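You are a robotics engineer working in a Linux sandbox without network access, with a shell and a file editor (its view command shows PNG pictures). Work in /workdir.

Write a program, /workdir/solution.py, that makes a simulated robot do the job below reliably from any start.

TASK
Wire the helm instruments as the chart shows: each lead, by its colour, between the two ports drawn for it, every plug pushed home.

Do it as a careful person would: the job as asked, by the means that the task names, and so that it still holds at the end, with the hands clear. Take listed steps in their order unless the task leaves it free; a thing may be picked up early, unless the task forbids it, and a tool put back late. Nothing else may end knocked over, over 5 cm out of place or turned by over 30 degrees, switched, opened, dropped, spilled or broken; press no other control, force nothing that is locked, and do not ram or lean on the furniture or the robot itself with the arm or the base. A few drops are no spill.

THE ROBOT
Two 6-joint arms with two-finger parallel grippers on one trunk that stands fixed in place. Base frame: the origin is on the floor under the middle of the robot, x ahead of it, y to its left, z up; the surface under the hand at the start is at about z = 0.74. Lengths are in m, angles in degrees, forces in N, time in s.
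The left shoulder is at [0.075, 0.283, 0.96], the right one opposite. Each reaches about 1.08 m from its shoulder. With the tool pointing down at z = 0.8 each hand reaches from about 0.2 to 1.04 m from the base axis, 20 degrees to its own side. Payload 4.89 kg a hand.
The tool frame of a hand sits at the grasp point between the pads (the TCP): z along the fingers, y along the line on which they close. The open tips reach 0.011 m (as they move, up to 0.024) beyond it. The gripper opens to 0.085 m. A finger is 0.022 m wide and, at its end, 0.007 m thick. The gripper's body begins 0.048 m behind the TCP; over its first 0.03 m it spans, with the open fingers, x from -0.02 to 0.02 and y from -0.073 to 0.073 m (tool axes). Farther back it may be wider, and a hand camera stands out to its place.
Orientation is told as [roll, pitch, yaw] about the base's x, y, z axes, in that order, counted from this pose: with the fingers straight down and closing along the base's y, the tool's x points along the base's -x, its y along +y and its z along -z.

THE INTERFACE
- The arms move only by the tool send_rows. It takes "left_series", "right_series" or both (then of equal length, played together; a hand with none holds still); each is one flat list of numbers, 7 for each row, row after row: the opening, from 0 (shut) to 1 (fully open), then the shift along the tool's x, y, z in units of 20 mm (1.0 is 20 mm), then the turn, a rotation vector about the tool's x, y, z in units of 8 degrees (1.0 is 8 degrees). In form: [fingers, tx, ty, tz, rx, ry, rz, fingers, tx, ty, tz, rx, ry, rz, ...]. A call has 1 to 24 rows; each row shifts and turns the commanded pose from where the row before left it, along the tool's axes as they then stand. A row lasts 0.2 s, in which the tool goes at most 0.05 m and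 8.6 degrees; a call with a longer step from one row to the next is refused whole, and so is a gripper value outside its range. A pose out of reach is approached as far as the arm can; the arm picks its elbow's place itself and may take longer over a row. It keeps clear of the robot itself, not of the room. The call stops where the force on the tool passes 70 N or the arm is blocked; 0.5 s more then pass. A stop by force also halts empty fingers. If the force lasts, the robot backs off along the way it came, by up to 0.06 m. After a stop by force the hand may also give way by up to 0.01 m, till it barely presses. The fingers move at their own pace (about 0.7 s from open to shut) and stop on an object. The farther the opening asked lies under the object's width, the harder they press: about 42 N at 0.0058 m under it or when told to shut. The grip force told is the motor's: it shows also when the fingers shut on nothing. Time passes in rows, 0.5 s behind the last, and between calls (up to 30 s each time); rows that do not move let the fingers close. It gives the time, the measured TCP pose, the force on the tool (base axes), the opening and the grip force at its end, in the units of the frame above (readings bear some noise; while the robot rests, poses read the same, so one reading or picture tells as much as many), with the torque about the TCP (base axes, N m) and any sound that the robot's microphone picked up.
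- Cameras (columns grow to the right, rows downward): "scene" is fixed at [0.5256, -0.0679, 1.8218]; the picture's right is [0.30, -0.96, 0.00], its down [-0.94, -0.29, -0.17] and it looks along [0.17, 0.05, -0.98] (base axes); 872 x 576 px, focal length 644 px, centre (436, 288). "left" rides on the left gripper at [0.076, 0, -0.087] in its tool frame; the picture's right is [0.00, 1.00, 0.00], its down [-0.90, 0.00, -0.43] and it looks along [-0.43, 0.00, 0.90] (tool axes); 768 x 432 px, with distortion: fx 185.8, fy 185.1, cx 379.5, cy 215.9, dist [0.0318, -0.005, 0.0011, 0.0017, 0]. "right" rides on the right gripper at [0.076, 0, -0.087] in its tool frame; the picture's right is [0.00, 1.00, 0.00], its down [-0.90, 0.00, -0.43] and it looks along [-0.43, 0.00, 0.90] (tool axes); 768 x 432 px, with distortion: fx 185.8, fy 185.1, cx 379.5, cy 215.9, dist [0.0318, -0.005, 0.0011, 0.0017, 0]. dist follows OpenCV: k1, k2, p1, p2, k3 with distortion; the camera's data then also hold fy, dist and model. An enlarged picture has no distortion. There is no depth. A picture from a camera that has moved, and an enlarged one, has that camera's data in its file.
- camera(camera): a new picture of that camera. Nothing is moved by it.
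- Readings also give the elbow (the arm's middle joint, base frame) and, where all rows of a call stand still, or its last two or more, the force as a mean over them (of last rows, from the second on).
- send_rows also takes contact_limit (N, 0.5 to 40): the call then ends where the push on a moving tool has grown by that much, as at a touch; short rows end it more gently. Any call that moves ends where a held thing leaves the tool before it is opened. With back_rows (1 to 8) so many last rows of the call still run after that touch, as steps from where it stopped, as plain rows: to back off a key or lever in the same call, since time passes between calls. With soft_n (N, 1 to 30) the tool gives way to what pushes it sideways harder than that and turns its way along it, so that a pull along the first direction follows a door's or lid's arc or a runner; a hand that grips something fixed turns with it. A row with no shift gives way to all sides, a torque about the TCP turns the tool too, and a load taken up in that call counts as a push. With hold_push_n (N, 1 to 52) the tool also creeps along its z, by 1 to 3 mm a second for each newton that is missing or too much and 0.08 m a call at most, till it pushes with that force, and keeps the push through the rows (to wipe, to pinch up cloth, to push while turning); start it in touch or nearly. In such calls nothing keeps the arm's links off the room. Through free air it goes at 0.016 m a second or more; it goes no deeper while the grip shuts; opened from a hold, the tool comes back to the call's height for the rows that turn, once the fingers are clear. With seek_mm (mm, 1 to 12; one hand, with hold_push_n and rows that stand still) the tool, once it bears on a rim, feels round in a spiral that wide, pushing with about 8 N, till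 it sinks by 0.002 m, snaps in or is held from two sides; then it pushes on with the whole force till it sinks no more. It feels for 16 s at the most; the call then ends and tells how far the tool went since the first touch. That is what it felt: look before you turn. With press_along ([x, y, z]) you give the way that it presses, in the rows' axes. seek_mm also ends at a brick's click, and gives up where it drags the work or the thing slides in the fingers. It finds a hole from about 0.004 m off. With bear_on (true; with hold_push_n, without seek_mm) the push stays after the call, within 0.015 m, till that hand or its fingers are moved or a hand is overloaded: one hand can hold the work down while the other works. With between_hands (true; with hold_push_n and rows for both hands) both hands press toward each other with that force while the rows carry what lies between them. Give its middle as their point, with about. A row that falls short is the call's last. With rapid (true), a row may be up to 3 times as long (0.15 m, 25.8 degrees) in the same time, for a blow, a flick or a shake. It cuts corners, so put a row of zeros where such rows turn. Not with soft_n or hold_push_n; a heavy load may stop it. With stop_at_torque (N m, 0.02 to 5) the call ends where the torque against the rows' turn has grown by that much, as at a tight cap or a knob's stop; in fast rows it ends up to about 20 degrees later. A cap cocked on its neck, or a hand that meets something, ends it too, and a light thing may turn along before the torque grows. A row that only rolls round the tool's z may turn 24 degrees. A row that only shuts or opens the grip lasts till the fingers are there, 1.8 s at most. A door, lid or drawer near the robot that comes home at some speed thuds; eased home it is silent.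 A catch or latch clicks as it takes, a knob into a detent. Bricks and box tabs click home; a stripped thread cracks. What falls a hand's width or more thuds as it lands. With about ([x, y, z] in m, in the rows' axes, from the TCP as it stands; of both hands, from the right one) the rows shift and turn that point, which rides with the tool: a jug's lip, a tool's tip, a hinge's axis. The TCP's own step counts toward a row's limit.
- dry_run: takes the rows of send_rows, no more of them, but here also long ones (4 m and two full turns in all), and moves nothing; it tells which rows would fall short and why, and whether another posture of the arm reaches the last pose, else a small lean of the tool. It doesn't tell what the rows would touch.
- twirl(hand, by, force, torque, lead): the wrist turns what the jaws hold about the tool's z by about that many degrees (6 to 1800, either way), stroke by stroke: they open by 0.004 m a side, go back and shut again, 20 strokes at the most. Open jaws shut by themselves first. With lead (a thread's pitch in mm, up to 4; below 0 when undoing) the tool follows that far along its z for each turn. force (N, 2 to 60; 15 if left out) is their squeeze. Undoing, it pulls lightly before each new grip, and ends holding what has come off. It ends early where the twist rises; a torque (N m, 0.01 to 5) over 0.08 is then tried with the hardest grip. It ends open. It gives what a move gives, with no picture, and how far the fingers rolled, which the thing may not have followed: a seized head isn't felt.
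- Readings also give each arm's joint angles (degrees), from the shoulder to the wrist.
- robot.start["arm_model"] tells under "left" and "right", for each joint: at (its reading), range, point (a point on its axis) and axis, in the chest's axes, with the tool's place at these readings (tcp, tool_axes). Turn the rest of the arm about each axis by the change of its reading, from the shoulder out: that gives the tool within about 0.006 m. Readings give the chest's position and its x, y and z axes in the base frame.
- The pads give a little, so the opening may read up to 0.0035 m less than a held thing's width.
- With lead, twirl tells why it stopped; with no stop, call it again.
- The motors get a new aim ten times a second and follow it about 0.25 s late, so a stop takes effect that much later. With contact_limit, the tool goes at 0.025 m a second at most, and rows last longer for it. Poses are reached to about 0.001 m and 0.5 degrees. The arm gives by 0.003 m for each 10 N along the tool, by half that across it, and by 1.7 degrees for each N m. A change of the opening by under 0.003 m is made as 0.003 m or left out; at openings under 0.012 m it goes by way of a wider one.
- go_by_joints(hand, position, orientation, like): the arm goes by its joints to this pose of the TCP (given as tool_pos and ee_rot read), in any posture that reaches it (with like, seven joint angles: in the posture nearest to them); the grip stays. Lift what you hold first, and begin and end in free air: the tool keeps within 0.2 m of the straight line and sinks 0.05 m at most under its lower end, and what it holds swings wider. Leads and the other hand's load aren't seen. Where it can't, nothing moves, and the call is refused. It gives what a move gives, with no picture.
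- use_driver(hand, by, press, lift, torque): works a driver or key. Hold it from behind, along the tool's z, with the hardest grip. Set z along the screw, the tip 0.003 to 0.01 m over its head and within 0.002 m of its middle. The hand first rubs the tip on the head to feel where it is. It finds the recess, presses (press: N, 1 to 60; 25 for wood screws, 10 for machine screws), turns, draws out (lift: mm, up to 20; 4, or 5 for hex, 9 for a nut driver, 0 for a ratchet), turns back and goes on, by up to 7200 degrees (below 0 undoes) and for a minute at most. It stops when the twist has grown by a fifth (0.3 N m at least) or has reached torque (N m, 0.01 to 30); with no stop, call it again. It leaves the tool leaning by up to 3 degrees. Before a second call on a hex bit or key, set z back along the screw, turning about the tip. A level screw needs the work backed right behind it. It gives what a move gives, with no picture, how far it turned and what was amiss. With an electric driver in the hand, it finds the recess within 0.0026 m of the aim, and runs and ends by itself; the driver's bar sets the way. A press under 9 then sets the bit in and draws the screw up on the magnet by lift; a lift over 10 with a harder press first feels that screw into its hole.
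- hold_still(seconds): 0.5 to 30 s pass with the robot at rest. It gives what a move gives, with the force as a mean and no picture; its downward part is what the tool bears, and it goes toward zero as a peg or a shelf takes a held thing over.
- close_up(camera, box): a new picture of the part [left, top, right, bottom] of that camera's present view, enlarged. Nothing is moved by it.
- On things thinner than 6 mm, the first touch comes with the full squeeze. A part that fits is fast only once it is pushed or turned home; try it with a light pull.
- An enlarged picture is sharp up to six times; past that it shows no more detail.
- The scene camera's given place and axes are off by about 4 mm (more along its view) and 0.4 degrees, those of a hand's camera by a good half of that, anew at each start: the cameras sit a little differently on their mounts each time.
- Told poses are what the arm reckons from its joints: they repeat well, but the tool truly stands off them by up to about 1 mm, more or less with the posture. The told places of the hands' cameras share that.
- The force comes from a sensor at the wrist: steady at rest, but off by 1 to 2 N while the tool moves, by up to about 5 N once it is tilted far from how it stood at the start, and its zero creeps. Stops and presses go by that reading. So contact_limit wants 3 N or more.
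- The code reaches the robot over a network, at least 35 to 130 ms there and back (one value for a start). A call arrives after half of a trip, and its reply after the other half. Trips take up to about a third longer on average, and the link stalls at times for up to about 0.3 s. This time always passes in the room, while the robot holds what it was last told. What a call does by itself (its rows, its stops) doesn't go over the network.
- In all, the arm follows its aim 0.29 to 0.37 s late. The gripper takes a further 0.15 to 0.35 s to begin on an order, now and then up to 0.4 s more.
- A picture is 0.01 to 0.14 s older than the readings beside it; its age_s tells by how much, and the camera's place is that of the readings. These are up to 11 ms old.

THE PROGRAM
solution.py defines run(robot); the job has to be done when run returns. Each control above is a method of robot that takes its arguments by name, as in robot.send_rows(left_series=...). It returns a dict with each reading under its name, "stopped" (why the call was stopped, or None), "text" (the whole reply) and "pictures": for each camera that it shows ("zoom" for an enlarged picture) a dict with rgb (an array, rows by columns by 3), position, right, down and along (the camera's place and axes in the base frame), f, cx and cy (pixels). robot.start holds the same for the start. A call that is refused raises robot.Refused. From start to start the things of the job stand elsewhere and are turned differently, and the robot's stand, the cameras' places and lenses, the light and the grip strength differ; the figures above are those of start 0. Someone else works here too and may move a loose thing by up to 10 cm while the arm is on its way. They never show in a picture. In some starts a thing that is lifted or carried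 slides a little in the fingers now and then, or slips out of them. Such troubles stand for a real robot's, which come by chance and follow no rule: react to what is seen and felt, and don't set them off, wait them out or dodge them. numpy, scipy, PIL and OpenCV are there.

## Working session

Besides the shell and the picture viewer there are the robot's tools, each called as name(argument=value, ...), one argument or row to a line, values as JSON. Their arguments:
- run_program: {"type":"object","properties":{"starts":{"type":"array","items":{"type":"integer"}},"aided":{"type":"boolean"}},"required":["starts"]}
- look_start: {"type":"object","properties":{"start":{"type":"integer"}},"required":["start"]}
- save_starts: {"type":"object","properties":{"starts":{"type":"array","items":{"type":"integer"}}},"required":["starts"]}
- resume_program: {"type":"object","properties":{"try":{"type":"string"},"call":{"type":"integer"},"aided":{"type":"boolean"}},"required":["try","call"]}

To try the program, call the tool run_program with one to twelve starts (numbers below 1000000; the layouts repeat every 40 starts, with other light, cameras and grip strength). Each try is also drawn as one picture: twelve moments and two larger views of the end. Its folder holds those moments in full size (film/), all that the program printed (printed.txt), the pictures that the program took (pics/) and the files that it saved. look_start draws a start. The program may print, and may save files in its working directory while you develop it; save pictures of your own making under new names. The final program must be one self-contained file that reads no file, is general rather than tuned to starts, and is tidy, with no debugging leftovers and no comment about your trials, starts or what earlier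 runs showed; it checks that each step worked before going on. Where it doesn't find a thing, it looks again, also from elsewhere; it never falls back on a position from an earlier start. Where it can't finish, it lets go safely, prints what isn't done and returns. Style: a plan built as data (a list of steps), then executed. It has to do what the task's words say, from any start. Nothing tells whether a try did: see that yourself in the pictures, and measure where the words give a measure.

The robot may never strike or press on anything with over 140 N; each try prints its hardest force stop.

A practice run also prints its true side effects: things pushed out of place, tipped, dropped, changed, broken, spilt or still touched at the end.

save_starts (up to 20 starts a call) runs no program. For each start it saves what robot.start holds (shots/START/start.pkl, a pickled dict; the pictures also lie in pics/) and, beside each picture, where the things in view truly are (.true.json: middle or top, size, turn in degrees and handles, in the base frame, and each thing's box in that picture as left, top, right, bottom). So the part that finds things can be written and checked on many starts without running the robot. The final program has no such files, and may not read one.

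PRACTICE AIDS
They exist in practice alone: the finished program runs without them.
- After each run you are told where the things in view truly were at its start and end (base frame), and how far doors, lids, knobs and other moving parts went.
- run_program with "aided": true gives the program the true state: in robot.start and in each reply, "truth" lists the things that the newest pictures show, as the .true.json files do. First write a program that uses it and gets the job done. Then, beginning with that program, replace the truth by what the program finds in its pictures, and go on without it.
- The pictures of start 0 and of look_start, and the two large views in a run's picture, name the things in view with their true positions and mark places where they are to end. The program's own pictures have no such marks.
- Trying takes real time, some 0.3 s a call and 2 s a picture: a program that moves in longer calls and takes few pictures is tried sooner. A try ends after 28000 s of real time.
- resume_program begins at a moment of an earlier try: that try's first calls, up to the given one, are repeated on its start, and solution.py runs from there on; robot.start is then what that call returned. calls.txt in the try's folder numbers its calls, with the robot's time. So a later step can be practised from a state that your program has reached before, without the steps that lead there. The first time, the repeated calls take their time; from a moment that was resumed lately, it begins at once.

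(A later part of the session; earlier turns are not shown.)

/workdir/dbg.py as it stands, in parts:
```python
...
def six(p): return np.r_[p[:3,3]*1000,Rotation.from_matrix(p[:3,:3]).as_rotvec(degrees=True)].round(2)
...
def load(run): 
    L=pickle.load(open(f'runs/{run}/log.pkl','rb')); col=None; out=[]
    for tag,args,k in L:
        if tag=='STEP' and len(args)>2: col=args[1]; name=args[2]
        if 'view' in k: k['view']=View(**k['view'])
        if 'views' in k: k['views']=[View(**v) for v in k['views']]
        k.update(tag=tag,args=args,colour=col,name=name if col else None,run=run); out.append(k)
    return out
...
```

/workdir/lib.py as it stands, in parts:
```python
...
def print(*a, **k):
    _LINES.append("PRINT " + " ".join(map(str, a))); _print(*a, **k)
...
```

```bash
cd /workdir && cat > stats.py <<'E'
from dbg import *
import glob,sys,re,collections
R=collections.defaultdict(list)
for d in sorted(sum([glob.glob(f'runs/{p}*') for p in sys.argv[1:]],[])):
    r=d[5:]; L=load(r); T=open(d+'/trace.txt').read(); mx=0; big=[]
    for e in L:
        a=e['args']; t=e['tag']
        if t=='STEP': act=a[0]
        if t=='calibrate': R['cal share'].append(a[2])
        if t=='board': R['board n'].append(np.sum(a[1]>0.45))
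        if t=='hover': R['hover share'].append(a[3]); R['hover off'].append(np.linalg.norm(a[1][:3,3])*1000)
        if t=='touch': R['touch'].append(a[0])
        if t=='sight': R['ring share'].append(a[1])
        if t=='hold':
            s=six(a[0]); R['hold share'].append(a[1]); R['hold x'].append(s[0]); R['hold z'].append(s[2]); R['hold pitch'].append(s[4])
            if abs(s[0])>2.5 or abs(s[4])>4: big.append((e['name'],s[[0,2,4]].round(1).tolist()))
        if t=='entered': s=six(a[1]); R['ent depth'].append(a[0]); R['ent y'].append(s[1]); R['ent z'].append(s[2]); R['ent z '+e['name']].append(s[2])
        if t=='push': mx=max(mx,-a[1][0]); last=a
        if t=='seating':
            R[f'{act} standing'].append(a[2]); R[f'{act} share'].append(a[4]); R[f'{act} ring'].append(a[3])
            if act=='connect': R['stand '+e['name']].append(a[2]); R['end depth'].append(last[0]); R['end force'].append(-last[1][0])
    g=[float(x) for x in re.findall(r'g0.01[56]\d* ([\d.]+)',T)]
    print(r,'maxpush',round(mx),'grip',round(np.median(g)),'snaps',T.count('snap'),'other heard',set(re.findall(r'heard: ([^\']*)',T))-{'snap'},big)
for k in sorted(R): v=np.array(R[k],float); print(f'{k:24s} n{len(v):4d} min {v.min():7.2f} p5 {np.percentile(v,5):7.2f} med {np.median(v):7.2f} p95 {np.percentile(v,95):7.2f} max {v.max():7.2f}')
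E
python3 stats.py 009
```

```text
009_start1 maxpush 38 grip 35 snaps 8 other heard set() [('AERIAL GPS', [3.1, -0.1, 2.7])]
009_start10 maxpush 22 grip 36 snaps 8 other heard set() []
009_start11 maxpush 26 grip 37 snaps 8 other heard set() []
009_start12 maxpush 24 grip 35 snaps 8 other heard set() []
009_start13 maxpush 25 grip 32 snaps 8 other heard set() []
009_start14 maxpush 26 grip 33 snaps 8 other heard set() []
009_start16 maxpush 24 grip 32 snaps 8 other heard set() []
009_start3 maxpush 25 grip 42 snaps 8 other heard set() []
009_start4 maxpush 22 grip 34 snaps 8 other heard set() []
009_start5 maxpush 24 grip 37 snaps 7 other heard set() []
009_start6 maxpush 27 grip 44 snaps 8 other heard set() []
009_start8 maxpush 24 grip 43 snaps 8 other heard set() []
board n                  n 220 min    6.00 p5    8.00 med   10.00 p95   11.00 max   11.00
cal share                n  24 min    0.83 p5    0.85 med    0.91 p95    0.96 max    0.97
check ring               n  95 min    0.38 p5    0.39 med    0.40 p95    0.45 max    0.48
check share              n  95 min    0.87 p5    0.90 med    0.96 p95    0.98 max    0.98
check standing           n  95 min   -0.00 p5    0.00 med    0.30 p95    0.50 max    0.70
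connect ring             n  95 min    0.23 p5    0.38 med    0.39 p95    0.47 max    0.50
connect share            n  95 min    0.83 p5    0.89 med    0.94 p95    0.97 max    0.98
connect standing         n  95 min   -0.30 p5   -0.20 med   -0.10 p95    0.10 max    1.40
end depth                n  95 min   10.90 p5   11.47 med   12.10 p95   12.86 max   23.00
end force                n  95 min   15.00 p5   15.60 med   20.70 p95   25.43 max   28.30
ent depth                n 100 min   -1.50 p5    2.69 med    6.50 p95    7.60 max    7.80
ent y                    n 100 min   -0.41 p5   -0.29 med    0.01 p95    0.40 max    0.47
ent z                    n 100 min   -0.70 p5   -0.49 med    0.04 p95    0.46 max    0.61
ent z AERIAL GPS         n  11 min   -0.39 p5   -0.24 med    0.12 p95    0.35 max    0.36
ent z PLOTTER DATA       n  12 min   -0.37 p5   -0.32 med    0.04 p95    0.29 max    0.39
ent z PLOTTER DEPTH      n  12 min   -0.45 p5   -0.41 med    0.04 p95    0.26 max    0.33
ent z PLOTTER GPS        n  16 min   -0.70 p5   -0.56 med    0.15 p95    0.51 max    0.61
ent z PLOTTER POWER      n  13 min   -0.24 p5   -0.20 med    0.17 p95    0.45 max    0.50
ent z RADIO DATA         n  12 min   -0.41 p5   -0.32 med   -0.06 p95    0.17 max    0.19
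ent z SOUNDER DEPTH      n  12 min   -0.32 p5   -0.27 med    0.03 p95    0.38 max    0.54
ent z SUPPLY 12 V        n  12 min   -0.67 p5   -0.66 med   -0.40 p95    0.11 max    0.26
hold pitch               n 100 min   -2.25 p5   -1.32 med   -0.61 p95    0.81 max    3.36
hold share               n 100 min    0.51 p5    0.54 med    0.73 p95    0.82 max    0.87
hold x                   n 100 min   -1.43 p5   -0.66 med    0.92 p95    1.68 max    3.11
hold z                   n 100 min   -0.32 p5   -0.23 med    0.11 p95    0.39 max    0.71
hover off                n 110 min    0.57 p5    0.93 med    3.13 p95    9.66 max   13.31
hover share              n 110 min    0.93 p5    0.96 med    0.98 p95    0.98 max    0.99
ring share               n 110 min    0.85 p5    0.88 med    0.93 p95    0.96 max    0.97
stand AERIAL GPS         n  11 min   -0.30 p5   -0.25 med   -0.10 p95    0.35 max    0.70
stand PLOTTER DATA       n  12 min   -0.20 p5   -0.20 med   -0.10 p95    0.00 max   -0.00
stand PLOTTER DEPTH      n  12 min   -0.30 p5   -0.24 med   -0.10 p95    0.04 max    0.10
stand PLOTTER GPS        n  12 min   -0.20 p5   -0.20 med    0.00 p95    0.68 max    1.40
stand PLOTTER POWER      n  12 min   -0.20 p5   -0.15 med    0.00 p95    0.10 max    0.10
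stand RADIO DATA         n  12 min   -0.20 p5   -0.20 med   -0.10 p95    0.04 max    0.10
stand SOUNDER DEPTH      n  12 min   -0.20 p5   -0.20 med   -0.10 p95    0.00 max    0.00
stand SUPPLY 12 V        n  12 min   -0.20 p5   -0.15 med   -0.10 p95    0.00 max   -0.00
touch                    n 110 min   -2.40 p5   -1.60 med   -0.80 p95   -0.10 max    0.30
```

```bash
cd /workdir && wc -l src/*.py && cat src/a_head.py src/a_const.py src/b_geo.py src/e_hand.py
```

```text
   38 src/a_const.py
   15 src/a_head.py
  101 src/b_geo.py
  155 src/c_fit.py
  143 src/d_find.py
  122 src/e_hand.py
  379 src/f_job.py
   36 src/g_main.py
   27 src/z_dev.py
 1016 total
"""Wire the helm instruments: four coloured leads, each between the two ports that the chart gives.

The hand cameras find the instrument board by its row of ports, and the plugs by their colour. For each plug one hand
picks it up, sights it on its port and pushes it home, while the other hand holds the loose board down.
"""
from dataclasses import dataclass, replace
from functools import partial
from typing import Callable

import cv2
import numpy as np
from scipy import ndimage
from scipy.optimize import least_squares, minimize
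from scipy.spatial.transform import Rotation

# The chart: each lead's colour and the two ports drawn for it.
CHART = {
    "green": ("RADIO DATA", "PLOTTER DATA"),
    "blue": ("SOUNDER DEPTH", "PLOTTER DEPTH"),
    "yellow": ("AERIAL GPS", "PLOTTER GPS"),
    "red": ("SUPPLY 12 V", "PLOTTER POWER"),
}

# The board's frame: origin on the row of ports, x into the instruments, y to the left, z up. Lengths in m.
PORTS = {
    "SUPPLY 12 V": 0.3441, "SUPPLY 24 V": 0.2936, "RADIO SPEAKER": 0.2077, "RADIO DATA": 0.1418,
    "PLOTTER GPS": 0.0508, "PLOTTER POWER": -0.0025, "PLOTTER DEPTH": -0.057, "PLOTTER DATA": -0.111,
    "SOUNDER PROBE": -0.1973, "SOUNDER DEPTH": -0.2533, "AERIAL GPS": -0.343,
}
MAT_LEVEL, TOP_LEVEL = -0.045, 0.065
MAT_DEPTH, MAT_HALF = 0.245, 0.37
PORTS_OVER_TABLE = 0.057
RING_RADIUS, HOLE_RADIUS, HOLE_PROUD = 0.0115, 0.00495, 0.00045

# A plug's frame: origin in the middle of its eight-sided body, x toward the pin.
BODY_RADIUS, BODY_HALF, PIN_LENGTH, BOOT_LENGTH = 0.008, 0.0147, 0.011, 0.012

# The robot.
TABLE_HEIGHT = 0.74
FULL_OPENING = 0.085
PAD_WIDTH, PAD_THICKNESS, PAD_CORNER = 0.0216, 0.007, (0.0103, 0.0088)
OPEN_TIP, SHUT_TIP = 0.0106, 0.0238
ARM_STIFFNESS = 3300.0
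MOST_STRETCH = 0.80

# The way of working.
TILT = 20.0
PICK_OPENING = 0.027
TRAVEL_HEIGHT = 0.945
STEADYING_FORCE, MOST_PUSH = 35.0, 48.0
ATTEMPTS = 7


# ---------------------------------------------------------------- geometry

UP = np.array([0.0, 0.0, 1.0])
FINGERS_DOWN = np.diag([-1.0, 1.0, -1.0])


def frame(position=(0, 0, 0), rotation=None):
    pose = np.eye(4)
    pose[:3, 3] = position
    if rotation is not None:
        pose[:3, :3] = rotation
    return pose


def turned(roll=0.0, pitch=0.0, yaw=0.0):
    return Rotation.from_euler("xyz", [roll, pitch, yaw], degrees=True).as_matrix()


def nudge(six):
    """The pose for a shift (m) and a rotation vector (degrees)."""
    return frame(six[:3], Rotation.from_rotvec(six[3:], degrees=True).as_matrix())


def tool_pose(position, tilt=0.0, yaw=0.0):
    """Fingers down, their tips leaning forward by `tilt`, the whole turned about the vertical by `yaw`."""
    return frame(position, turned(pitch=-tilt, yaw=yaw) @ FINGERS_DOWN)


def shifted(pose, by):
    return frame(by) @ pose


def apply(pose, points):
    return np.asarray(points, float) @ pose[:3, :3].T + pose[:3, 3]


def inverse(pose):
    return np.linalg.inv(pose)


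def heading(pose):
    return float(np.degrees(np.arctan2(pose[1, 0], pose[0, 0])))


def tool_yaw(pose):
    return wrapped(heading(pose) + 180.0)


def unrolled(pose):
    """The same place and x axis, with the y axis level."""
    return frame(pose[:3, 3], turned(pitch=-np.degrees(np.arcsin(pose[2, 0])), yaw=heading(pose)))


def wrapped(angle):
    return (angle + 180.0) % 360.0 - 180.0


def distance(one, other):
    return float(np.linalg.norm(one[:3, 3] - other[:3, 3]))


@dataclass
class View:
    """A picture with its camera's pose (axes: right, down, along) and lens."""
    rgb: np.ndarray
    pose: np.ndarray
    focal: np.ndarray
    centre: np.ndarray
    dist: np.ndarray

    @classmethod
    def of(cls, picture, pose=None):
        if pose is None:
            axes = np.array([picture["right"], picture["down"], picture["along"]], float).T
            pose = frame(picture["position"], Rotation.from_matrix(axes).as_matrix())
        dist = picture.get("dist")
        return cls(np.asarray(picture["rgb"]), pose, np.array([picture["f"], picture.get("fy", picture["f"])], float),
                   np.array([picture["cx"], picture["cy"]], float),
                   np.zeros(5) if dist is None else np.asarray(dist, float))

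    def project(self, points):
        local = apply(inverse(self.pose), points)
        depth = np.maximum(local[..., 2], 1e-6)
        x, y = local[..., 0] / depth, local[..., 1] / depth
        k1, k2, p1, p2, k3 = self.dist
        r2 = np.minimum(x * x + y * y, 7.0)
        k = 1 + r2 * (k1 + r2 * (k2 + r2 * k3))
        x, y = np.clip(x, -9, 9), np.clip(y, -9, 9)
        bent = [x * k + 2 * p1 * x * y + p2 * (r2 + 2 * x * x), y * k + p1 * (r2 + 2 * y * y) + 2 * p2 * x * y]
        return np.stack(bent, -1) * self.focal + self.centre

    def holds(self, pixels, margin=0):
        size = np.array(self.rgb.shape[1::-1])
        return ((pixels >= margin) & (pixels <= size - 1 - margin)).all(-1)


def sample(image, pixels, border=cv2.BORDER_REPLICATE):
    """The image's values at a two-dimensional array of pixel places."""
    return cv2.remap(image, pixels.astype(np.float32), None, cv2.INTER_LINEAR, borderMode=border)


# ---------------------------------------------------------------- the hands

class Trouble(Exception):
    """Something did not go as it should; the step is to be tried afresh."""


class Hand:
    """One arm with its gripper and camera. Both hands share one dict of the latest readings."""

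    def __init__(self, robot, name, readings):
        self.robot, self.name, self.readings = robot, name, readings
        self.side = 1 if name == "left" else -1
        self.opening = FULL_OPENING
        self.lens = View.of(robot.start["pictures"][name])
        self.mount = inverse(self.pose) @ self.lens.pose

    @property
    def pose(self):
        return frame(self.readings[self.name + "_tool_pos"], turned(*self.readings[self.name + "_ee_rot"]) @ FINGERS_DOWN)

    @property
    def force(self):
        return np.array(self.readings[self.name + "_ft_force"], float)

    @property
    def gap(self):
        return self.readings[self.name + "_finger_gap"]

    def heard_snap(self):
        return any(line.startswith("heard") and ("snap" in line or "click" in line)
                   for line in self.readings["text"].splitlines())

    def stretch(self, pose):
        """How far this pose of the tool pulls the upper arm and forearm apart (m); they span 0.817 at the most."""
        wrist = pose[:3, 3] - 0.242 * pose[:3, 2] - [0.06, self.side * 0.42, 0.96]
        bearing = np.arctan2(wrist[1], wrist[0]) + self.side * np.arcsin(min(1.0, 0.134 / np.hypot(*wrist[:2])))
        normal = np.array([-np.sin(bearing), np.cos(bearing), 0.0])
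        link = np.cross(pose[:3, 2], normal)
        end = wrist - 0.1 * link / np.linalg.norm(link)
        return float(np.linalg.norm(end - normal * (end @ normal)))

    def row(self, change=np.eye(4)):
        turn = Rotation.from_matrix(change[:3, :3]).as_rotvec(degrees=True)
        return [self.opening / FULL_OPENING, *(change[:3, 3] / 0.02), *(turn / 8)]

    def rows_to(self, target, step):
        """Rows along the straight line to a pose, turning by way of the straight-ahead yaw."""
        ends = np.array([np.r_[pose[:3, 3], Rotation.from_matrix(pose[:3, :3] @ FINGERS_DOWN).as_euler("xyz", True)]
                         for pose in (self.pose, target)])
        change = ends[1] - ends[0]
        count = int(max(np.linalg.norm(change[:3]) / step, np.linalg.norm(change[3:]) / 7.5)) + 1
        poses = [frame(way[:3], turned(*way[3:]) @ FINGERS_DOWN) for way in np.linspace(*ends, count + 1)]
        return [self.row(inverse(before) @ after) for before, after in zip(poses, poses[1:])]

    def move(self, target, step=0.04, settle=0, **options):
        """Go to a pose in rows of `step`, then stand for `settle` rows. Returns why it stopped early, or None."""
        return play({self: self.rows_to(target, step) + [self.row()] * settle}, **options)

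    def shift(self, by, step=0.04, **options):
        return self.move(shifted(self.pose, by), step, **options)

    def arrive(self, target, step=0.04, settle=0, **options):
        """Go to a pose through free air, and make sure that the hand got there."""
        stopped = self.move(target, step, settle, **options)
        if stopped or distance(self.pose, target) > 0.008:
            raise Trouble(f"the {self.name} hand did not get where it was sent ({stopped})")

    def grip(self, opening):
        self.opening = opening
        play({self: [self.row()]})

    def look(self):
        return View.of(self.robot.camera(camera=self.name)["pictures"][self.name], self.pose @ self.mount)

    def zoom(self, points, margin):
        """An enlarged picture that holds these points, with a margin in pixels of the plain picture."""
        camera = self.pose @ self.mount
        pixels = replace(self.lens, pose=camera).project(np.array(points))
        low, high, whole = pixels.min(0) - margin, pixels.max(0) + margin, np.array(self.lens.rgb.shape[1::-1])
        size = whole * np.clip(np.max((high - low) / whole), 1 / 6, 1)
        corner = np.clip((low + high - size) / 2, 0, whole - size)
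        box = [int(round(value)) for value in (*corner, *(corner + size))]
        return View.of(self.robot.close_up(camera=self.name, box=box)["pictures"]["zoom"], camera)

    def calibrate(self):
        """Find where the camera really sits, from how it sees the open fingers."""
        outline, camera = partial(finger_outline, self.mount), self.pose @ self.mount
        corners = [[x, y, z] for x, z in ((0.011, OPEN_TIP), (-0.011, -0.02)) for y in (-0.046, 0.046)]
        view = self.zoom(apply(self.pose, corners), 14)
        guesses = [camera @ frame([0, 0, farther]) for farther in (0, -0.004, 0.004)]
        seen, share = fit_outline(view, brightness(view), outline, guesses, [0.005] * 3 + [0.2] * 3, 0.012)
        note("calibrate", self.name, inverse(seen) @ camera, share, view=view)  #dev
        if share < 0.6:
            raise Trouble(f"the {self.name} camera does not show the fingers well")
        self.mount = self.mount @ inverse(seen) @ camera


def play(series, **options):
    """Send rows to one hand or both. Returns why they stopped early, or None."""
    count = max(map(len, series.values()))
    series = {hand: rows + [hand.row()] * (count - len(rows)) for hand, rows in series.items()}
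    hand = next(iter(series))
    for first in range(0, count, 24):
        lists = {each.name + "_series": [float(value) for row in rows[first:first + 24] for value in row]
                 for each, rows in series.items()}
        reply = hand.robot.send_rows(**lists, **options)
        hand.readings.update(reply)
        note_reply(series, options, reply)  #dev
        if reply["stopped"]:
            return reply["stopped"]
    return None


def move_together(targets):
    """Take both hands to their poses through free air, and open them wide."""
    for hand in targets:
        hand.opening = FULL_OPENING
    stopped = play({hand: hand.rows_to(target, 0.04) + [hand.row()] for hand, target in targets.items()})
    if stopped:
        raise Trouble(f"the hands were stopped on their way ({stopped})")
```

```bash
cd /workdir && cat src/f_job.py
```

```text
# ---------------------------------------------------------------- the job

PIN_TIP = np.array([BODY_HALF + PIN_LENGTH, 0.0, 0.0])
GRIPPER_CORNERS = np.array([[x, y, z] for x, half, z in (
    (-0.011, 0.022, SHUT_TIP), (0.011, 0.022, SHUT_TIP), (-0.02, 0.04, -0.03), (0.02, 0.04, -0.03),
    (-0.02, 0.063, -0.06), (0.02, 0.063, -0.06), (0.1, 0.03, -0.075)) for y in (-half, half)])


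def grasp_pose(plug, tilt=TILT, turn=0.0):
    """The tool's pose for a plug on the mat: the pads 1 mm off the mat, and on the rear of the plug's body."""
    lean = np.radians(tilt)
    rise = SHUT_TIP * np.cos(lean) + PAD_WIDTH / 2 * np.sin(lean) + 0.001 - BODY_RADIUS
    pose = tool_pose(plug[:3, 3] - 0.003 * plug[:3, 0], tilt, wrapped(heading(plug) + turn))
    return pose @ frame([0, 0, -rise / np.cos(lean)])


USUAL_HOLD = inverse(grasp_pose(frame()))


def aimed(port, gap, held=USUAL_HOLD):
    """The tool's pose that puts a held plug on a port's axis, the pin's tip `gap` short of the port."""
    return port @ frame(-PIN_TIP - [gap, 0, 0]) @ inverse(held)


def backed_off(pose, by):
    return pose @ frame([0, 0, -by])


def at_travel_height(pose):
    return shifted(pose, (TRAVEL_HEIGHT - pose[2, 3]) * UP)


def rest_pose(hand):
    return tool_pose([0.38, hand.side * 0.36, 1.05])


class Job:
    """What is known of the board and the leads, and the actions on them. An action that fails raises Trouble."""

    def __init__(self, robot):
        readings = dict(robot.start)
        self.hands = [Hand(robot, name, readings) for name in ("left", "right")]
        self.board = None
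        self.wired = {}
        self.home = set()
        self.rejected = []
        self.crowded = False
        self.holder, self.held = None, None

    def other(self, hand):
        return self.hands[hand is self.hands[0]]

    def nearest_hand(self, *poses):
        """The hand that reaches these poses with the least stretch, and that stretch."""
        return min(((hand, max(map(hand.stretch, poses))) for hand in self.hands), key=lambda pair: pair[1])

    def port(self, name):
        return self.board @ frame([0, PORTS[name], 0])

    def bring_over(self, hand, pose):
        """Put the other hand out of the way, and bring this one over a pose, ready to take a plug."""
        self.other(hand).arrive(rest_pose(self.other(hand)))
        hand.opening = PICK_OPENING
        hand.arrive(at_travel_height(pose), settle=1)

    # ------------------------------------------------ looking

    def track_board(self, views):
        """Find the board anew. Returns whether it has moved."""
        board, scores = locate_board(views, self.wired)
        note("board", board, scores, views=views, wired=dict(self.wired))  #dev
        if np.sum(scores > 0.45) < 5:
            raise Trouble("the row of ports is not to be seen")
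        moved = self.board is None or np.abs(apply(board, PORT_PLACES) - apply(self.board, PORT_PLACES)).max() > 0.012
        self.board = board
        return moved

    def survey(self, attempt):
        """Look at the board with both cameras, at each attempt from somewhere else."""
        back, aside = [(0.24, 0.2), (0.18, 0.3), (0.3, 0.16), (0.34, 0.32)][attempt % 4]
        middle = frame([0.8, 0, 0]) if self.board is None else self.board
        move_together({hand: at_travel_height(middle @ tool_pose([-back, hand.side * aside, 0], TILT))
                       for hand in self.hands})
        views = [hand.look() for hand in self.hands]
        self.track_board(views)
        return views

    def loose_plugs(self, views, colour):
        """The poses of this colour's plugs that lie loose, the most convincing first."""
        seated = [apply(self.port(name), [-BODY_HALF, 0, 0]) for name in CHART[colour] if name in self.wired]
        found = []
        for view in views:
            for score, plug in find_plugs(view, self.board, colour):
                if all(np.linalg.norm(view.project(place) - view.project(plug[:3, 3])) > 14 for place in seated):
                    found.append((score - 0.3 * sum(distance(plug, other) < 0.02 for other in self.rejected), plug))
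        plugs = []
        for _, plug in sorted(found, key=lambda item: -item[0]):
            if all(distance(plug, other) > 0.03 for other in plugs):
                plugs.append(plug)
        note("plugs", colour, [(round(float(s), 2), (p[:2, 3] * 1000).round().tolist(), round(heading(p))) for s, p in found])  #dev
        return plugs[:2 - len(seated)]

    def seating(self, hand, colour, name):
        """From a close picture: the port's pose, and how far its plug stands off it (inf if no plug shows)."""
        port = self.port(name)
        view = hand.zoom(apply(port, [[0.0, 0, RING_RADIUS], [-0.045, 0, 0]]), 16)
        port, ring_share = fit_port(view, port, 0.006)
        plug, share = fit_plug(view, colour, port @ frame([-BODY_HALF - 0.002, 0, 0]), [0.005, 0.001, 0.0002, 1, 1], 0.01)
        standing = -apply(inverse(port), plug[:3, 3])[0] - BODY_HALF
        note("seating", name, inverse(port) @ plug, round(standing * 1000, 1), ring_share, share, view=view, port=port, plug=plug)  #dev
        return port, standing if share > 0.35 else np.inf

    # ------------------------------------------------ picking up, carrying and laying down

    def can_take(self, grasp):
        """Whether the wrist can turn to this pose, and the gripper then keeps off the instruments."""
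        corners = apply(inverse(self.board) @ grasp, GRIPPER_CORNERS)
        return abs(tool_yaw(grasp)) < 135 and np.all((corners[:, 0] < -0.004) | (corners[:, 2] > TOP_LEVEL))

    def choose_grasp(self, plug, name):
        """The hand and way (tilt, turn) to take a plug, and whether it can go from there straight to its port."""
        hand, stretch = self.nearest_hand(grasp_pose(plug), aimed(self.port(name), -PIN_LENGTH))
        if stretch < MOST_STRETCH and self.can_take(grasp_pose(plug)) and not self.crowded:
            return hand, (TILT, 0.0), True
        for way in [(tilt, turn) for turn in (0, 180, 25, -25, 155, -155) for tilt in (0.0, TILT)]:
            hand, stretch = self.nearest_hand(grasp_pose(plug, *way))
            if stretch < MOST_STRETCH and self.can_take(grasp_pose(plug, *way)):
                return hand, way, False
        raise Trouble("the plug lies where no hand can take it")

    def measure_plug(self, hand, colour, plug):
        """The exact pose of a plug that lies under the hand."""
        view = hand.zoom([plug[:3, 3]], 45)
        near = [pose for _, pose in find_plugs(view, self.board, colour) if distance(pose, plug) < 0.03]
        seen, share = fit_plug(view, colour, near[0] if near else plug, [0.008, 0.008, 0.003, 2, 8], 0.012)
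        note("hover", len(near), inverse(plug) @ seen, seen, share, view=view, plug=seen)  #dev
        if share < 0.4 or abs(wrapped(heading(seen) - heading(plug))) > 40:
            self.rejected.append(plug)
            raise Trouble(f"the {colour} plug is not where it seemed to be")
        return frame(seen[:3, 3], turned(yaw=heading(seen)))

    def pick(self, hand, colour, plug, way):
        """Take a plug off the mat by its body."""
        tilt, turn = way
        hover = shifted(grasp_pose(plug, tilt, turn), 0.045 * UP)
        self.bring_over(hand, hover)
        hand.arrive(hover, 0.005, settle=1, contact_limit=8)
        grasp = grasp_pose(self.measure_plug(hand, colour, plug), tilt, turn)
        hand.arrive(shifted(grasp, 0.022 * UP), 0.02)
        hand.move(shifted(grasp, -0.005 * UP), 0.0015, contact_limit=4)
        hand.shift(0.001 * UP)
        above = hand.pose[2, 3] - grasp[2, 3]
        note("touch", round(above * 1000, 1))  #dev
        self.crowded = not self.crowded
        if above > (0.003 if tilt else 0.007):
            raise Trouble(f"something lies in the fingers' way beside the {colour} plug")
        hand.grip(0.0)
        if abs(hand.gap - 2 * BODY_RADIUS) > 0.002:
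            hand.grip(PICK_OPENING)
            raise Trouble(f"the fingers did not close on the {colour} plug alone")
        self.holder, self.crowded = hand, False
        rise = above * UP * (abs(above) > 0.003)
        self.held = inverse(shifted(grasp_pose(frame(), tilt, 180.0 * (abs(turn) > 90)), rise))
        self.carry(shifted(hand.pose, 0.075 * UP))

    def check_hold(self):
        if self.holder.gap < BODY_RADIUS or "left the" in str(self.holder.readings["stopped"]):
            self.holder.grip(PICK_OPENING)
            self.holder = None
            raise Trouble("the plug slipped out of the fingers")

    def carry(self, target):
        """Move with a plug in the hand, stopping if its cord pulls or it is lost."""
        stopped = self.holder.move(target, 0.005, settle=1, contact_limit=12)
        self.check_hold()
        if stopped:
            raise Trouble(f"the plug was held back on its way ({stopped})")

    def lay_down(self, wish_y):
        """Lay the held plug on a bare spot of the mat, its pin turned toward the instruments as far as the wrist goes."""
        hand = self.holder
        spot = bare_spot(hand.look(), self.board, (-0.13, wish_y), 0.04, (wish_y - 0.1, wish_y + 0.1))
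        plug = hand.pose @ self.held
        turn = np.clip(wrapped(tool_yaw(hand.pose) - heading(plug) + heading(self.board)), -90, 90) - tool_yaw(hand.pose)
        over = frame(apply(self.board, spot + 0.085 * UP), turned(yaw=turn) @ plug[:3, :3])
        self.carry(over @ inverse(self.held))
        self.let_go()

    def let_go(self):
        """Lower the held plug to whatever is under it, and open the fingers."""
        hand, self.holder = self.holder, None
        hand.shift((TABLE_HEIGHT - hand.pose[2, 3]) * UP, 0.003, contact_limit=4)
        hand.shift(0.001 * UP)
        hand.grip(PICK_OPENING)

    # ------------------------------------------------ plugging in

    def steady(self, helper, name):
        """Press the board down with the free hand's closed fingers, on a bare spot of the mat."""
        near, wish, far = (PORTS[name] + helper.side * aside for aside in (0.22, 0.26, 0.4))
        helper.opening = 0.0
        helper.arrive(at_travel_height(self.board @ tool_pose([-0.16, wish, 0])), settle=1)
        view = helper.look()
        if self.track_board([view, self.other(helper).look()]):
            raise Trouble("the board has been moved")
        spot = self.board @ tool_pose(bare_spot(view, self.board, (-0.16, wish), 0.026, (near, far)) + SHUT_TIP * UP)
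        note("steady", inverse(self.board) @ spot, view=view)  #dev
        helper.arrive(shifted(spot, 0.1 * UP))
        helper.arrive(shifted(spot, 0.015 * UP), 0.005, contact_limit=8)
        if not helper.shift(-0.025 * UP, 0.002, contact_limit=4):
            raise Trouble("the steadying hand did not come down on the mat")
        play({helper: [helper.row()] * 6}, hold_push_n=STEADYING_FORCE, bear_on=True)

    def measure_hold(self, view, colour):
        """Find anew how the plug lies in the fingers."""
        hand = self.holder
        plug, share = fit_plug(view, colour, hand.pose @ self.held, [0.003, 0.0005, 0.0005, 3, 0.3], 0.008)
        note("hold", inverse(USUAL_HOLD) @ inverse(hand.pose) @ plug, share, view=view, plug=plug, tool=hand.pose, prior=self.held)  #dev
        if share < 0.3:
            raise Trouble("the plug does not show well between the fingers")
        self.held = inverse(hand.pose) @ plug

    def zoom_on_hold(self, port):
        plug = self.holder.pose @ self.held
        return self.holder.zoom([apply(plug, [-0.02, 0, -BODY_RADIUS]), apply(port, [0, 0, RING_RADIUS])], 7)

    def sight(self, colour, port):
        """Measure the port and the held plug in one close picture, moving until the port shows between the fingers."""
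        for _ in range(4):
            self.carry(aimed(port, 0.034, self.held))
            view = self.zoom_on_hold(port)
            seen, share = fit_port(view, port, 0.009)
            note("sight", inverse(port) @ seen, share, view=view, port=seen)  #dev
            if share < 0.35:
                raise Trouble("the port does not show well")
            change = np.abs(apply(inverse(port), seen[:3, 3])[1:]).max()
            port = frame(seen[:3, 3], self.board[:3, :3])
            if change < 0.002:
                break
        self.measure_hold(view, colour)
        pads_front = apply(inverse(self.held), GRIPPER_CORNERS[0])[0]
        if pads_front > BODY_HALF - 0.001 or abs(self.held[2, 0] - USUAL_HOLD[2, 0]) > 0.2:
            raise Trouble("the plug has slid in the fingers")
        return port

    def depth(self, port):
        """How far the held plug's pin is in the port."""
        return apply(inverse(port) @ self.holder.pose @ self.held, PIN_TIP)[0]

    def enter(self, colour, name):
        """Bring the pin into the port's mouth. Returns the port's pose and the force read in free air."""
        hand, port = self.holder, self.port(name)
        for _ in range(3):
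            port = self.sight(colour, port)
            self.carry(aimed(port, 0.004, self.held))
            free = hand.force
            note("aimed", inverse(port) @ hand.pose @ self.held, free)  #dev
            hand.shift(0.014 * port[:3, 0], 0.001, contact_limit=11)
            self.check_hold()
            note("entered", round(self.depth(port) * 1000, 1), inverse(port) @ hand.pose @ self.held, hand.force - free)  #dev
            if self.depth(port) > 0.0025:
                return port, free
            hand.shift(-0.012 * port[:3, 0], 0.004)
        raise Trouble(f"the {colour} plug does not go into {name}")

    def push(self, port, free):
        """Push the held plug along the port's axis until it will go no farther. Returns whether it clicked."""
        hand, axis = self.holder, port[:3, 0]
        clicked = hand.heard_snap()
        for _ in range(18):
            before = self.depth(port)
            hand.shift(0.002 * axis, 0.001)
            force, depth = (free - hand.force) @ axis, self.depth(port)
            note("push", round(depth * 1000, 1), (hand.force - free).round(1), clicked)  #dev
            if (clicked and depth - before < 0.0006 and force > 15) or force > MOST_PUSH or depth > PIN_LENGTH + 0.008:
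                break
            clicked = clicked or hand.heard_snap()
        clicked = clicked or hand.heard_snap()
        hand.shift(-0.7 * axis * max(0.0, force - 5) / ARM_STIFFNESS, 0.004)
        return clicked

    def push_home(self, colour, name, port, free):
        """Push the plug in, let go of it, and look whether it is home."""
        hand = self.holder
        clicked = self.push(port, free)
        if not clicked and name not in self.wired:
            self.measure_hold(self.zoom_on_hold(port), colour)
            if self.depth(port) < 0.004:
                hand.shift(-0.03 * port[:3, 0], 0.004)
                raise Trouble(f"the {colour} plug sticks in the mouth of {name}")
        self.wired[name], self.holder = colour, None
        hand.grip(PICK_OPENING)
        hand.move(backed_off(hand.pose, 0.055), 0.015, settle=1)
        if self.seating(hand, colour, name)[1] > (0.0025 if clicked else 0.001):
            raise Trouble(f"the {colour} plug is not home in {name}")
        self.home.add(name)

    def plug_in(self, views, colour, name):
        """Take the loose plug that lies on this port's side, and put it in."""
        plugs = self.loose_plugs(views, colour)
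        if not plugs:
            raise Trouble(f"no loose {colour} plug is to be seen")
        side = np.sign(2 * PORTS[name] - sum(PORTS[each] for each in CHART[colour]))
        plug = max(plugs, key=lambda pose: side * (inverse(self.board) @ pose)[1, 3])
        hand, way, direct = self.choose_grasp(plug, name)
        self.pick(hand, colour, plug, way)
        if not direct:
            self.lay_down(hand.side * max(hand.side * PORTS[name], -hand.side * self.board[1, 3]))
            raise Trouble(f"the {colour} plug had to be laid down for a better hold")
        self.carry(shifted(aimed(self.port(name), 0.07, self.held), 0.04 * UP))
        self.steady(self.other(hand), name)
        self.push_home(colour, name, *self.enter(colour, name))

    def push_again(self, colour, name):
        """Take hold of a plug that is in its port but not home, and push it in."""
        over = backed_off(aimed(self.port(name), -PIN_LENGTH), 0.055)
        hand, _ = self.nearest_hand(aimed(self.port(name), -PIN_LENGTH))
        self.bring_over(hand, over)
        self.steady(self.other(hand), name)
        hand.arrive(over, 0.005, settle=1, contact_limit=8)
        port, standing = self.seating(hand, colour, name)
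        if standing > PIN_LENGTH + 0.003:
            del self.wired[name]
            raise Trouble(f"the {colour} plug has come out of {name}")
        hand.arrive(aimed(port, standing - PIN_LENGTH), 0.003, contact_limit=6)
        free = hand.force
        hand.grip(0.0)
        self.holder, self.held = hand, USUAL_HOLD
        self.push_home(colour, name, port, free)

    def withdraw(self):
        """Lift both hands off the board; a plug that is still held is laid down."""
        for hand in self.hands:
            if hand is not self.holder and hand.pose[2, 3] < TRAVEL_HEIGHT - 0.025:
                hand.move(at_travel_height(hand.pose))
        if self.holder:
            try:
                self.other(self.holder).arrive(rest_pose(self.other(self.holder)))
                place = apply(inverse(self.board), self.holder.pose[:3, 3])
                self.carry(shifted(self.holder.pose, self.board[:3, 0] * min(0.0, -0.1 - place[0])))
                self.lay_down(place[1])
            except Trouble:
                if self.holder:
                    self.let_go()
            self.withdraw()

    # ------------------------------------------------ the steps of the plan

    def calibrate(self, attempt):
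        """Calibrate both cameras, over the bare near part of the table."""
        move_together({hand: tool_pose([0.36, hand.side * (0.2 + 0.02 * attempt), TRAVEL_HEIGHT], 4 * attempt)
                       for hand in self.hands})
        for hand in self.hands:
            hand.calibrate()

    def connect(self, attempt, colour, name):
        """Put one of a lead's plugs into a port, and push it home."""
        views = self.survey(attempt)
        if name in self.wired:
            self.push_again(colour, name)
        else:
            self.plug_in(views, colour, name)

    def check(self, attempt, colour, name):
        """See that a plug is still home after all the other work, and put it right if it is not."""
        if name in self.home:
            self.home.remove(name)
            over = backed_off(aimed(self.port(name), -PIN_LENGTH), 0.13)
            hand, _ = self.nearest_hand(over)
            self.bring_over(hand, over)
            if self.seating(hand, colour, name)[1] < 0.0025:
                self.home.add(name)
                return
        self.connect(attempt, colour, name)

    def rest(self, attempt):
        move_together({hand: rest_pose(hand) for hand in self.hands})
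```

```bash
cd /workdir && cat src/g_main.py src/z_dev.py build.py dbg.py stats.py
```

```text
# ---------------------------------------------------------------- the plan

@dataclass(frozen=True)
class Step:
    action: Callable
    arguments: tuple = ()


def make_plan():
    """Each lead goes first to its port nearer the board's middle, which leaves slack for its other end."""
    ends = [(colour, name) for colour, names in CHART.items() for name in sorted(names, key=lambda each: abs(PORTS[each]))]
    return [Step(Job.calibrate),
            *(Step(Job.connect, end) for end in ends),
            *(Step(Job.check, end) for end in sorted(ends, key=lambda end: PORTS[end[1]])),
            Step(Job.rest)]


def carry_out(robot, job, step):
    """Try a step until it works or the attempts are used up. Either way the hands end empty and off the board."""
    for attempt in range(ATTEMPTS):
        try:
            note("STEP", step.action.__name__, *step.arguments, attempt)  #dev
            step.action(job, attempt, *step.arguments)
            return
        except (Trouble, robot.Refused) as trouble:
            print(f"{' '.join([step.action.__name__, *step.arguments])}: {trouble}")
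        finally:
            job.withdraw()


def run(robot):
    job = Job(robot)
    for step in make_plan():
        carry_out(robot, job, step)
    missing = [f"{colour} in {name}" for colour, names in CHART.items() for name in names if name not in job.home]
    print("Not done: " + ", ".join(missing) if missing else "All leads are wired.")


import pickle as _pickle
_LOG, _LINES = [], []
def _fmt(a):
    if isinstance(a, np.ndarray) and a.shape == (4, 4):
        return str(np.r_[a[:3, 3] * 1000, Rotation.from_matrix(a[:3, :3]).as_rotvec(degrees=True)].round(1).tolist())
    if isinstance(a, np.ndarray): return str(a.round(3).tolist())
    if isinstance(a, float): return str(round(a, 3))
    return str(a)
def note(tag, *args, **keep):
    _LINES.append(tag + " " + " ".join(map(_fmt, args)))
    _LOG.append((tag, args, {k: (v.__dict__ if isinstance(v, View) else [w.__dict__ for w in v] if k == "views" else v) for k, v in keep.items()}))
def note_reply(series, options, o):
    extra = [l for l in o["text"].split("\n") if not l.startswith(("left", "right", "time", "chest", "stopped"))]
    for hand, rows in series.items():
        h = hand.name
        _LINES.append(f"    t{o['time_s']} {h[0]} n{len(rows)} {options or ''} {o[h+'_tool_pos']} {o[h+'_ee_rot']} F{o[h+'_ft_force']} g{o[h+'_finger_gap']} {o[h+'_grip_force']} {(o['stopped'] or '')[:150]} {extra or ''}")
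_run, _print = run, print
def print(*a, **k):
    _LINES.append("PRINT " + " ".join(map(str, a))); _print(*a, **k)
def run(robot):
    try:
        _run(robot)
    finally:
        open("trace.txt", "w").write("\n".join(_LINES) + "\n")
        _pickle.dump(_LOG, open("log.pkl", "wb"))
import sys
parts='a_head a_const b_geo c_fit d_find e_hand f_job g_main'.split()
s=''.join(open(f'src/{p}.py').read() for p in parts)
dev=s+open('src/z_dev.py').read()
clean=''.join(l for l in s.splitlines(True) if not l.rstrip().endswith('#dev'))
open('lib.py','w').write(dev)
open('solution.py','w').write(clean if 'final' in sys.argv else dev)
from lib import *
import pickle
def wr(f,rgb): cv2.imwrite(f,np.ascontiguousarray(rgb[...,::-1]))
def draw(view,outline,pose,im=None,col=(255,0,255)):
    im=view.rgb.copy() if im is None else im
    p,n=outline(view,pose)
    for q in view.project(apply(pose,p)): cv2.circle(im,(int(q[0]*16),int(q[1]*16)),12,col,-1,cv2.LINE_AA,4)
    return im
def six(p): return np.r_[p[:3,3]*1000,Rotation.from_matrix(p[:3,:3]).as_rotvec(degrees=True)].round(2)
np.set_printoptions(suppress=True,precision=4,linewidth=200)
def load(run): 
    L=pickle.load(open(f'runs/{run}/log.pkl','rb')); col=None; out=[]
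    for tag,args,k in L:
        if tag=='STEP' and len(args)>2: col=args[1]; name=args[2]
        if 'view' in k: k['view']=View(**k['view'])
        if 'views' in k: k['views']=[View(**v) for v in k['views']]
        k.update(tag=tag,args=args,colour=col,name=name if col else None,run=run); out.append(k)
    return out
def sheet(ims,cols=3,w=512,f='tmp/a.png'):
    h=int(w*435/768); ims=[cv2.resize(i,(w,h),interpolation=cv2.INTER_AREA) for i in ims]
    while len(ims)%cols: ims.append(ims[0]*0)
    wr(f,np.vstack([np.hstack(ims[i:i+cols]) for i in range(0,len(ims),cols)]))
def show(e,txt=''):
    im=e['view'].rgb.copy()
    if 'plug' in e: draw(e['view'],plug_outline,e['plug'],im)
    if 'port' in e: draw(e['view'],ring_outline,e['port'],im,(0,255,255))
    cv2.putText(im,f"{e['run'][4:]} {e['tag']} {e['name']} {txt}",(5,25),0,0.8,(255,255,255),2); return im
from dbg import *
import glob,sys,re,collections
R=collections.defaultdict(list)
for d in sorted(sum([glob.glob(f'runs/{p}*') for p in sys.argv[1:]],[])):
    r=d[5:]; L=load(r); T=open(d+'/trace.txt').read(); mx=0; big=[]
    for e in L:
        a=e['args']; t=e['tag']
        if t=='STEP': act=a[0]
        if t=='calibrate': R['cal share'].append(a[2])
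        if t=='board': R['board n'].append(np.sum(a[1]>0.45))
        if t=='hover': R['hover share'].append(a[3]); R['hover off'].append(np.linalg.norm(a[1][:3,3])*1000)
        if t=='touch': R['touch'].append(a[0])
        if t=='sight': R['ring share'].append(a[1])
        if t=='hold':
            s=six(a[0]); R['hold share'].append(a[1]); R['hold x'].append(s[0]); R['hold z'].append(s[2]); R['hold pitch'].append(s[4])
            if abs(s[0])>2.5 or abs(s[4])>4: big.append((e['name'],s[[0,2,4]].round(1).tolist()))
        if t=='entered': s=six(a[1]); R['ent depth'].append(a[0]); R['ent y'].append(s[1]); R['ent z'].append(s[2]); R['ent z '+e['name']].append(s[2])
        if t=='push': mx=max(mx,-a[1][0]); last=a
        if t=='seating':
            R[f'{act} standing'].append(a[2]); R[f'{act} share'].append(a[4]); R[f'{act} ring'].append(a[3])
            if act=='connect': R['stand '+e['name']].append(a[2]); R['end depth'].append(last[0]); R['end force'].append(-last[1][0])
    g=[float(x) for x in re.findall(r'g0.01[56]\d* ([\d.]+)',T)]
    print(r,'maxpush',round(mx),'grip',round(np.median(g)),'snaps',T.count('snap'),'other heard',set(re.findall(r'heard: ([^\']*)',T))-{'snap'},big)
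for k in sorted(R): v=np.array(R[k],float); print(f'{k:24s} n{len(v):4d} min {v.min():7.2f} p5 {np.percentile(v,5):7.2f} med {np.median(v):7.2f} p95 {np.percentile(v,95):7.2f} max {v.max():7.2f}')
```

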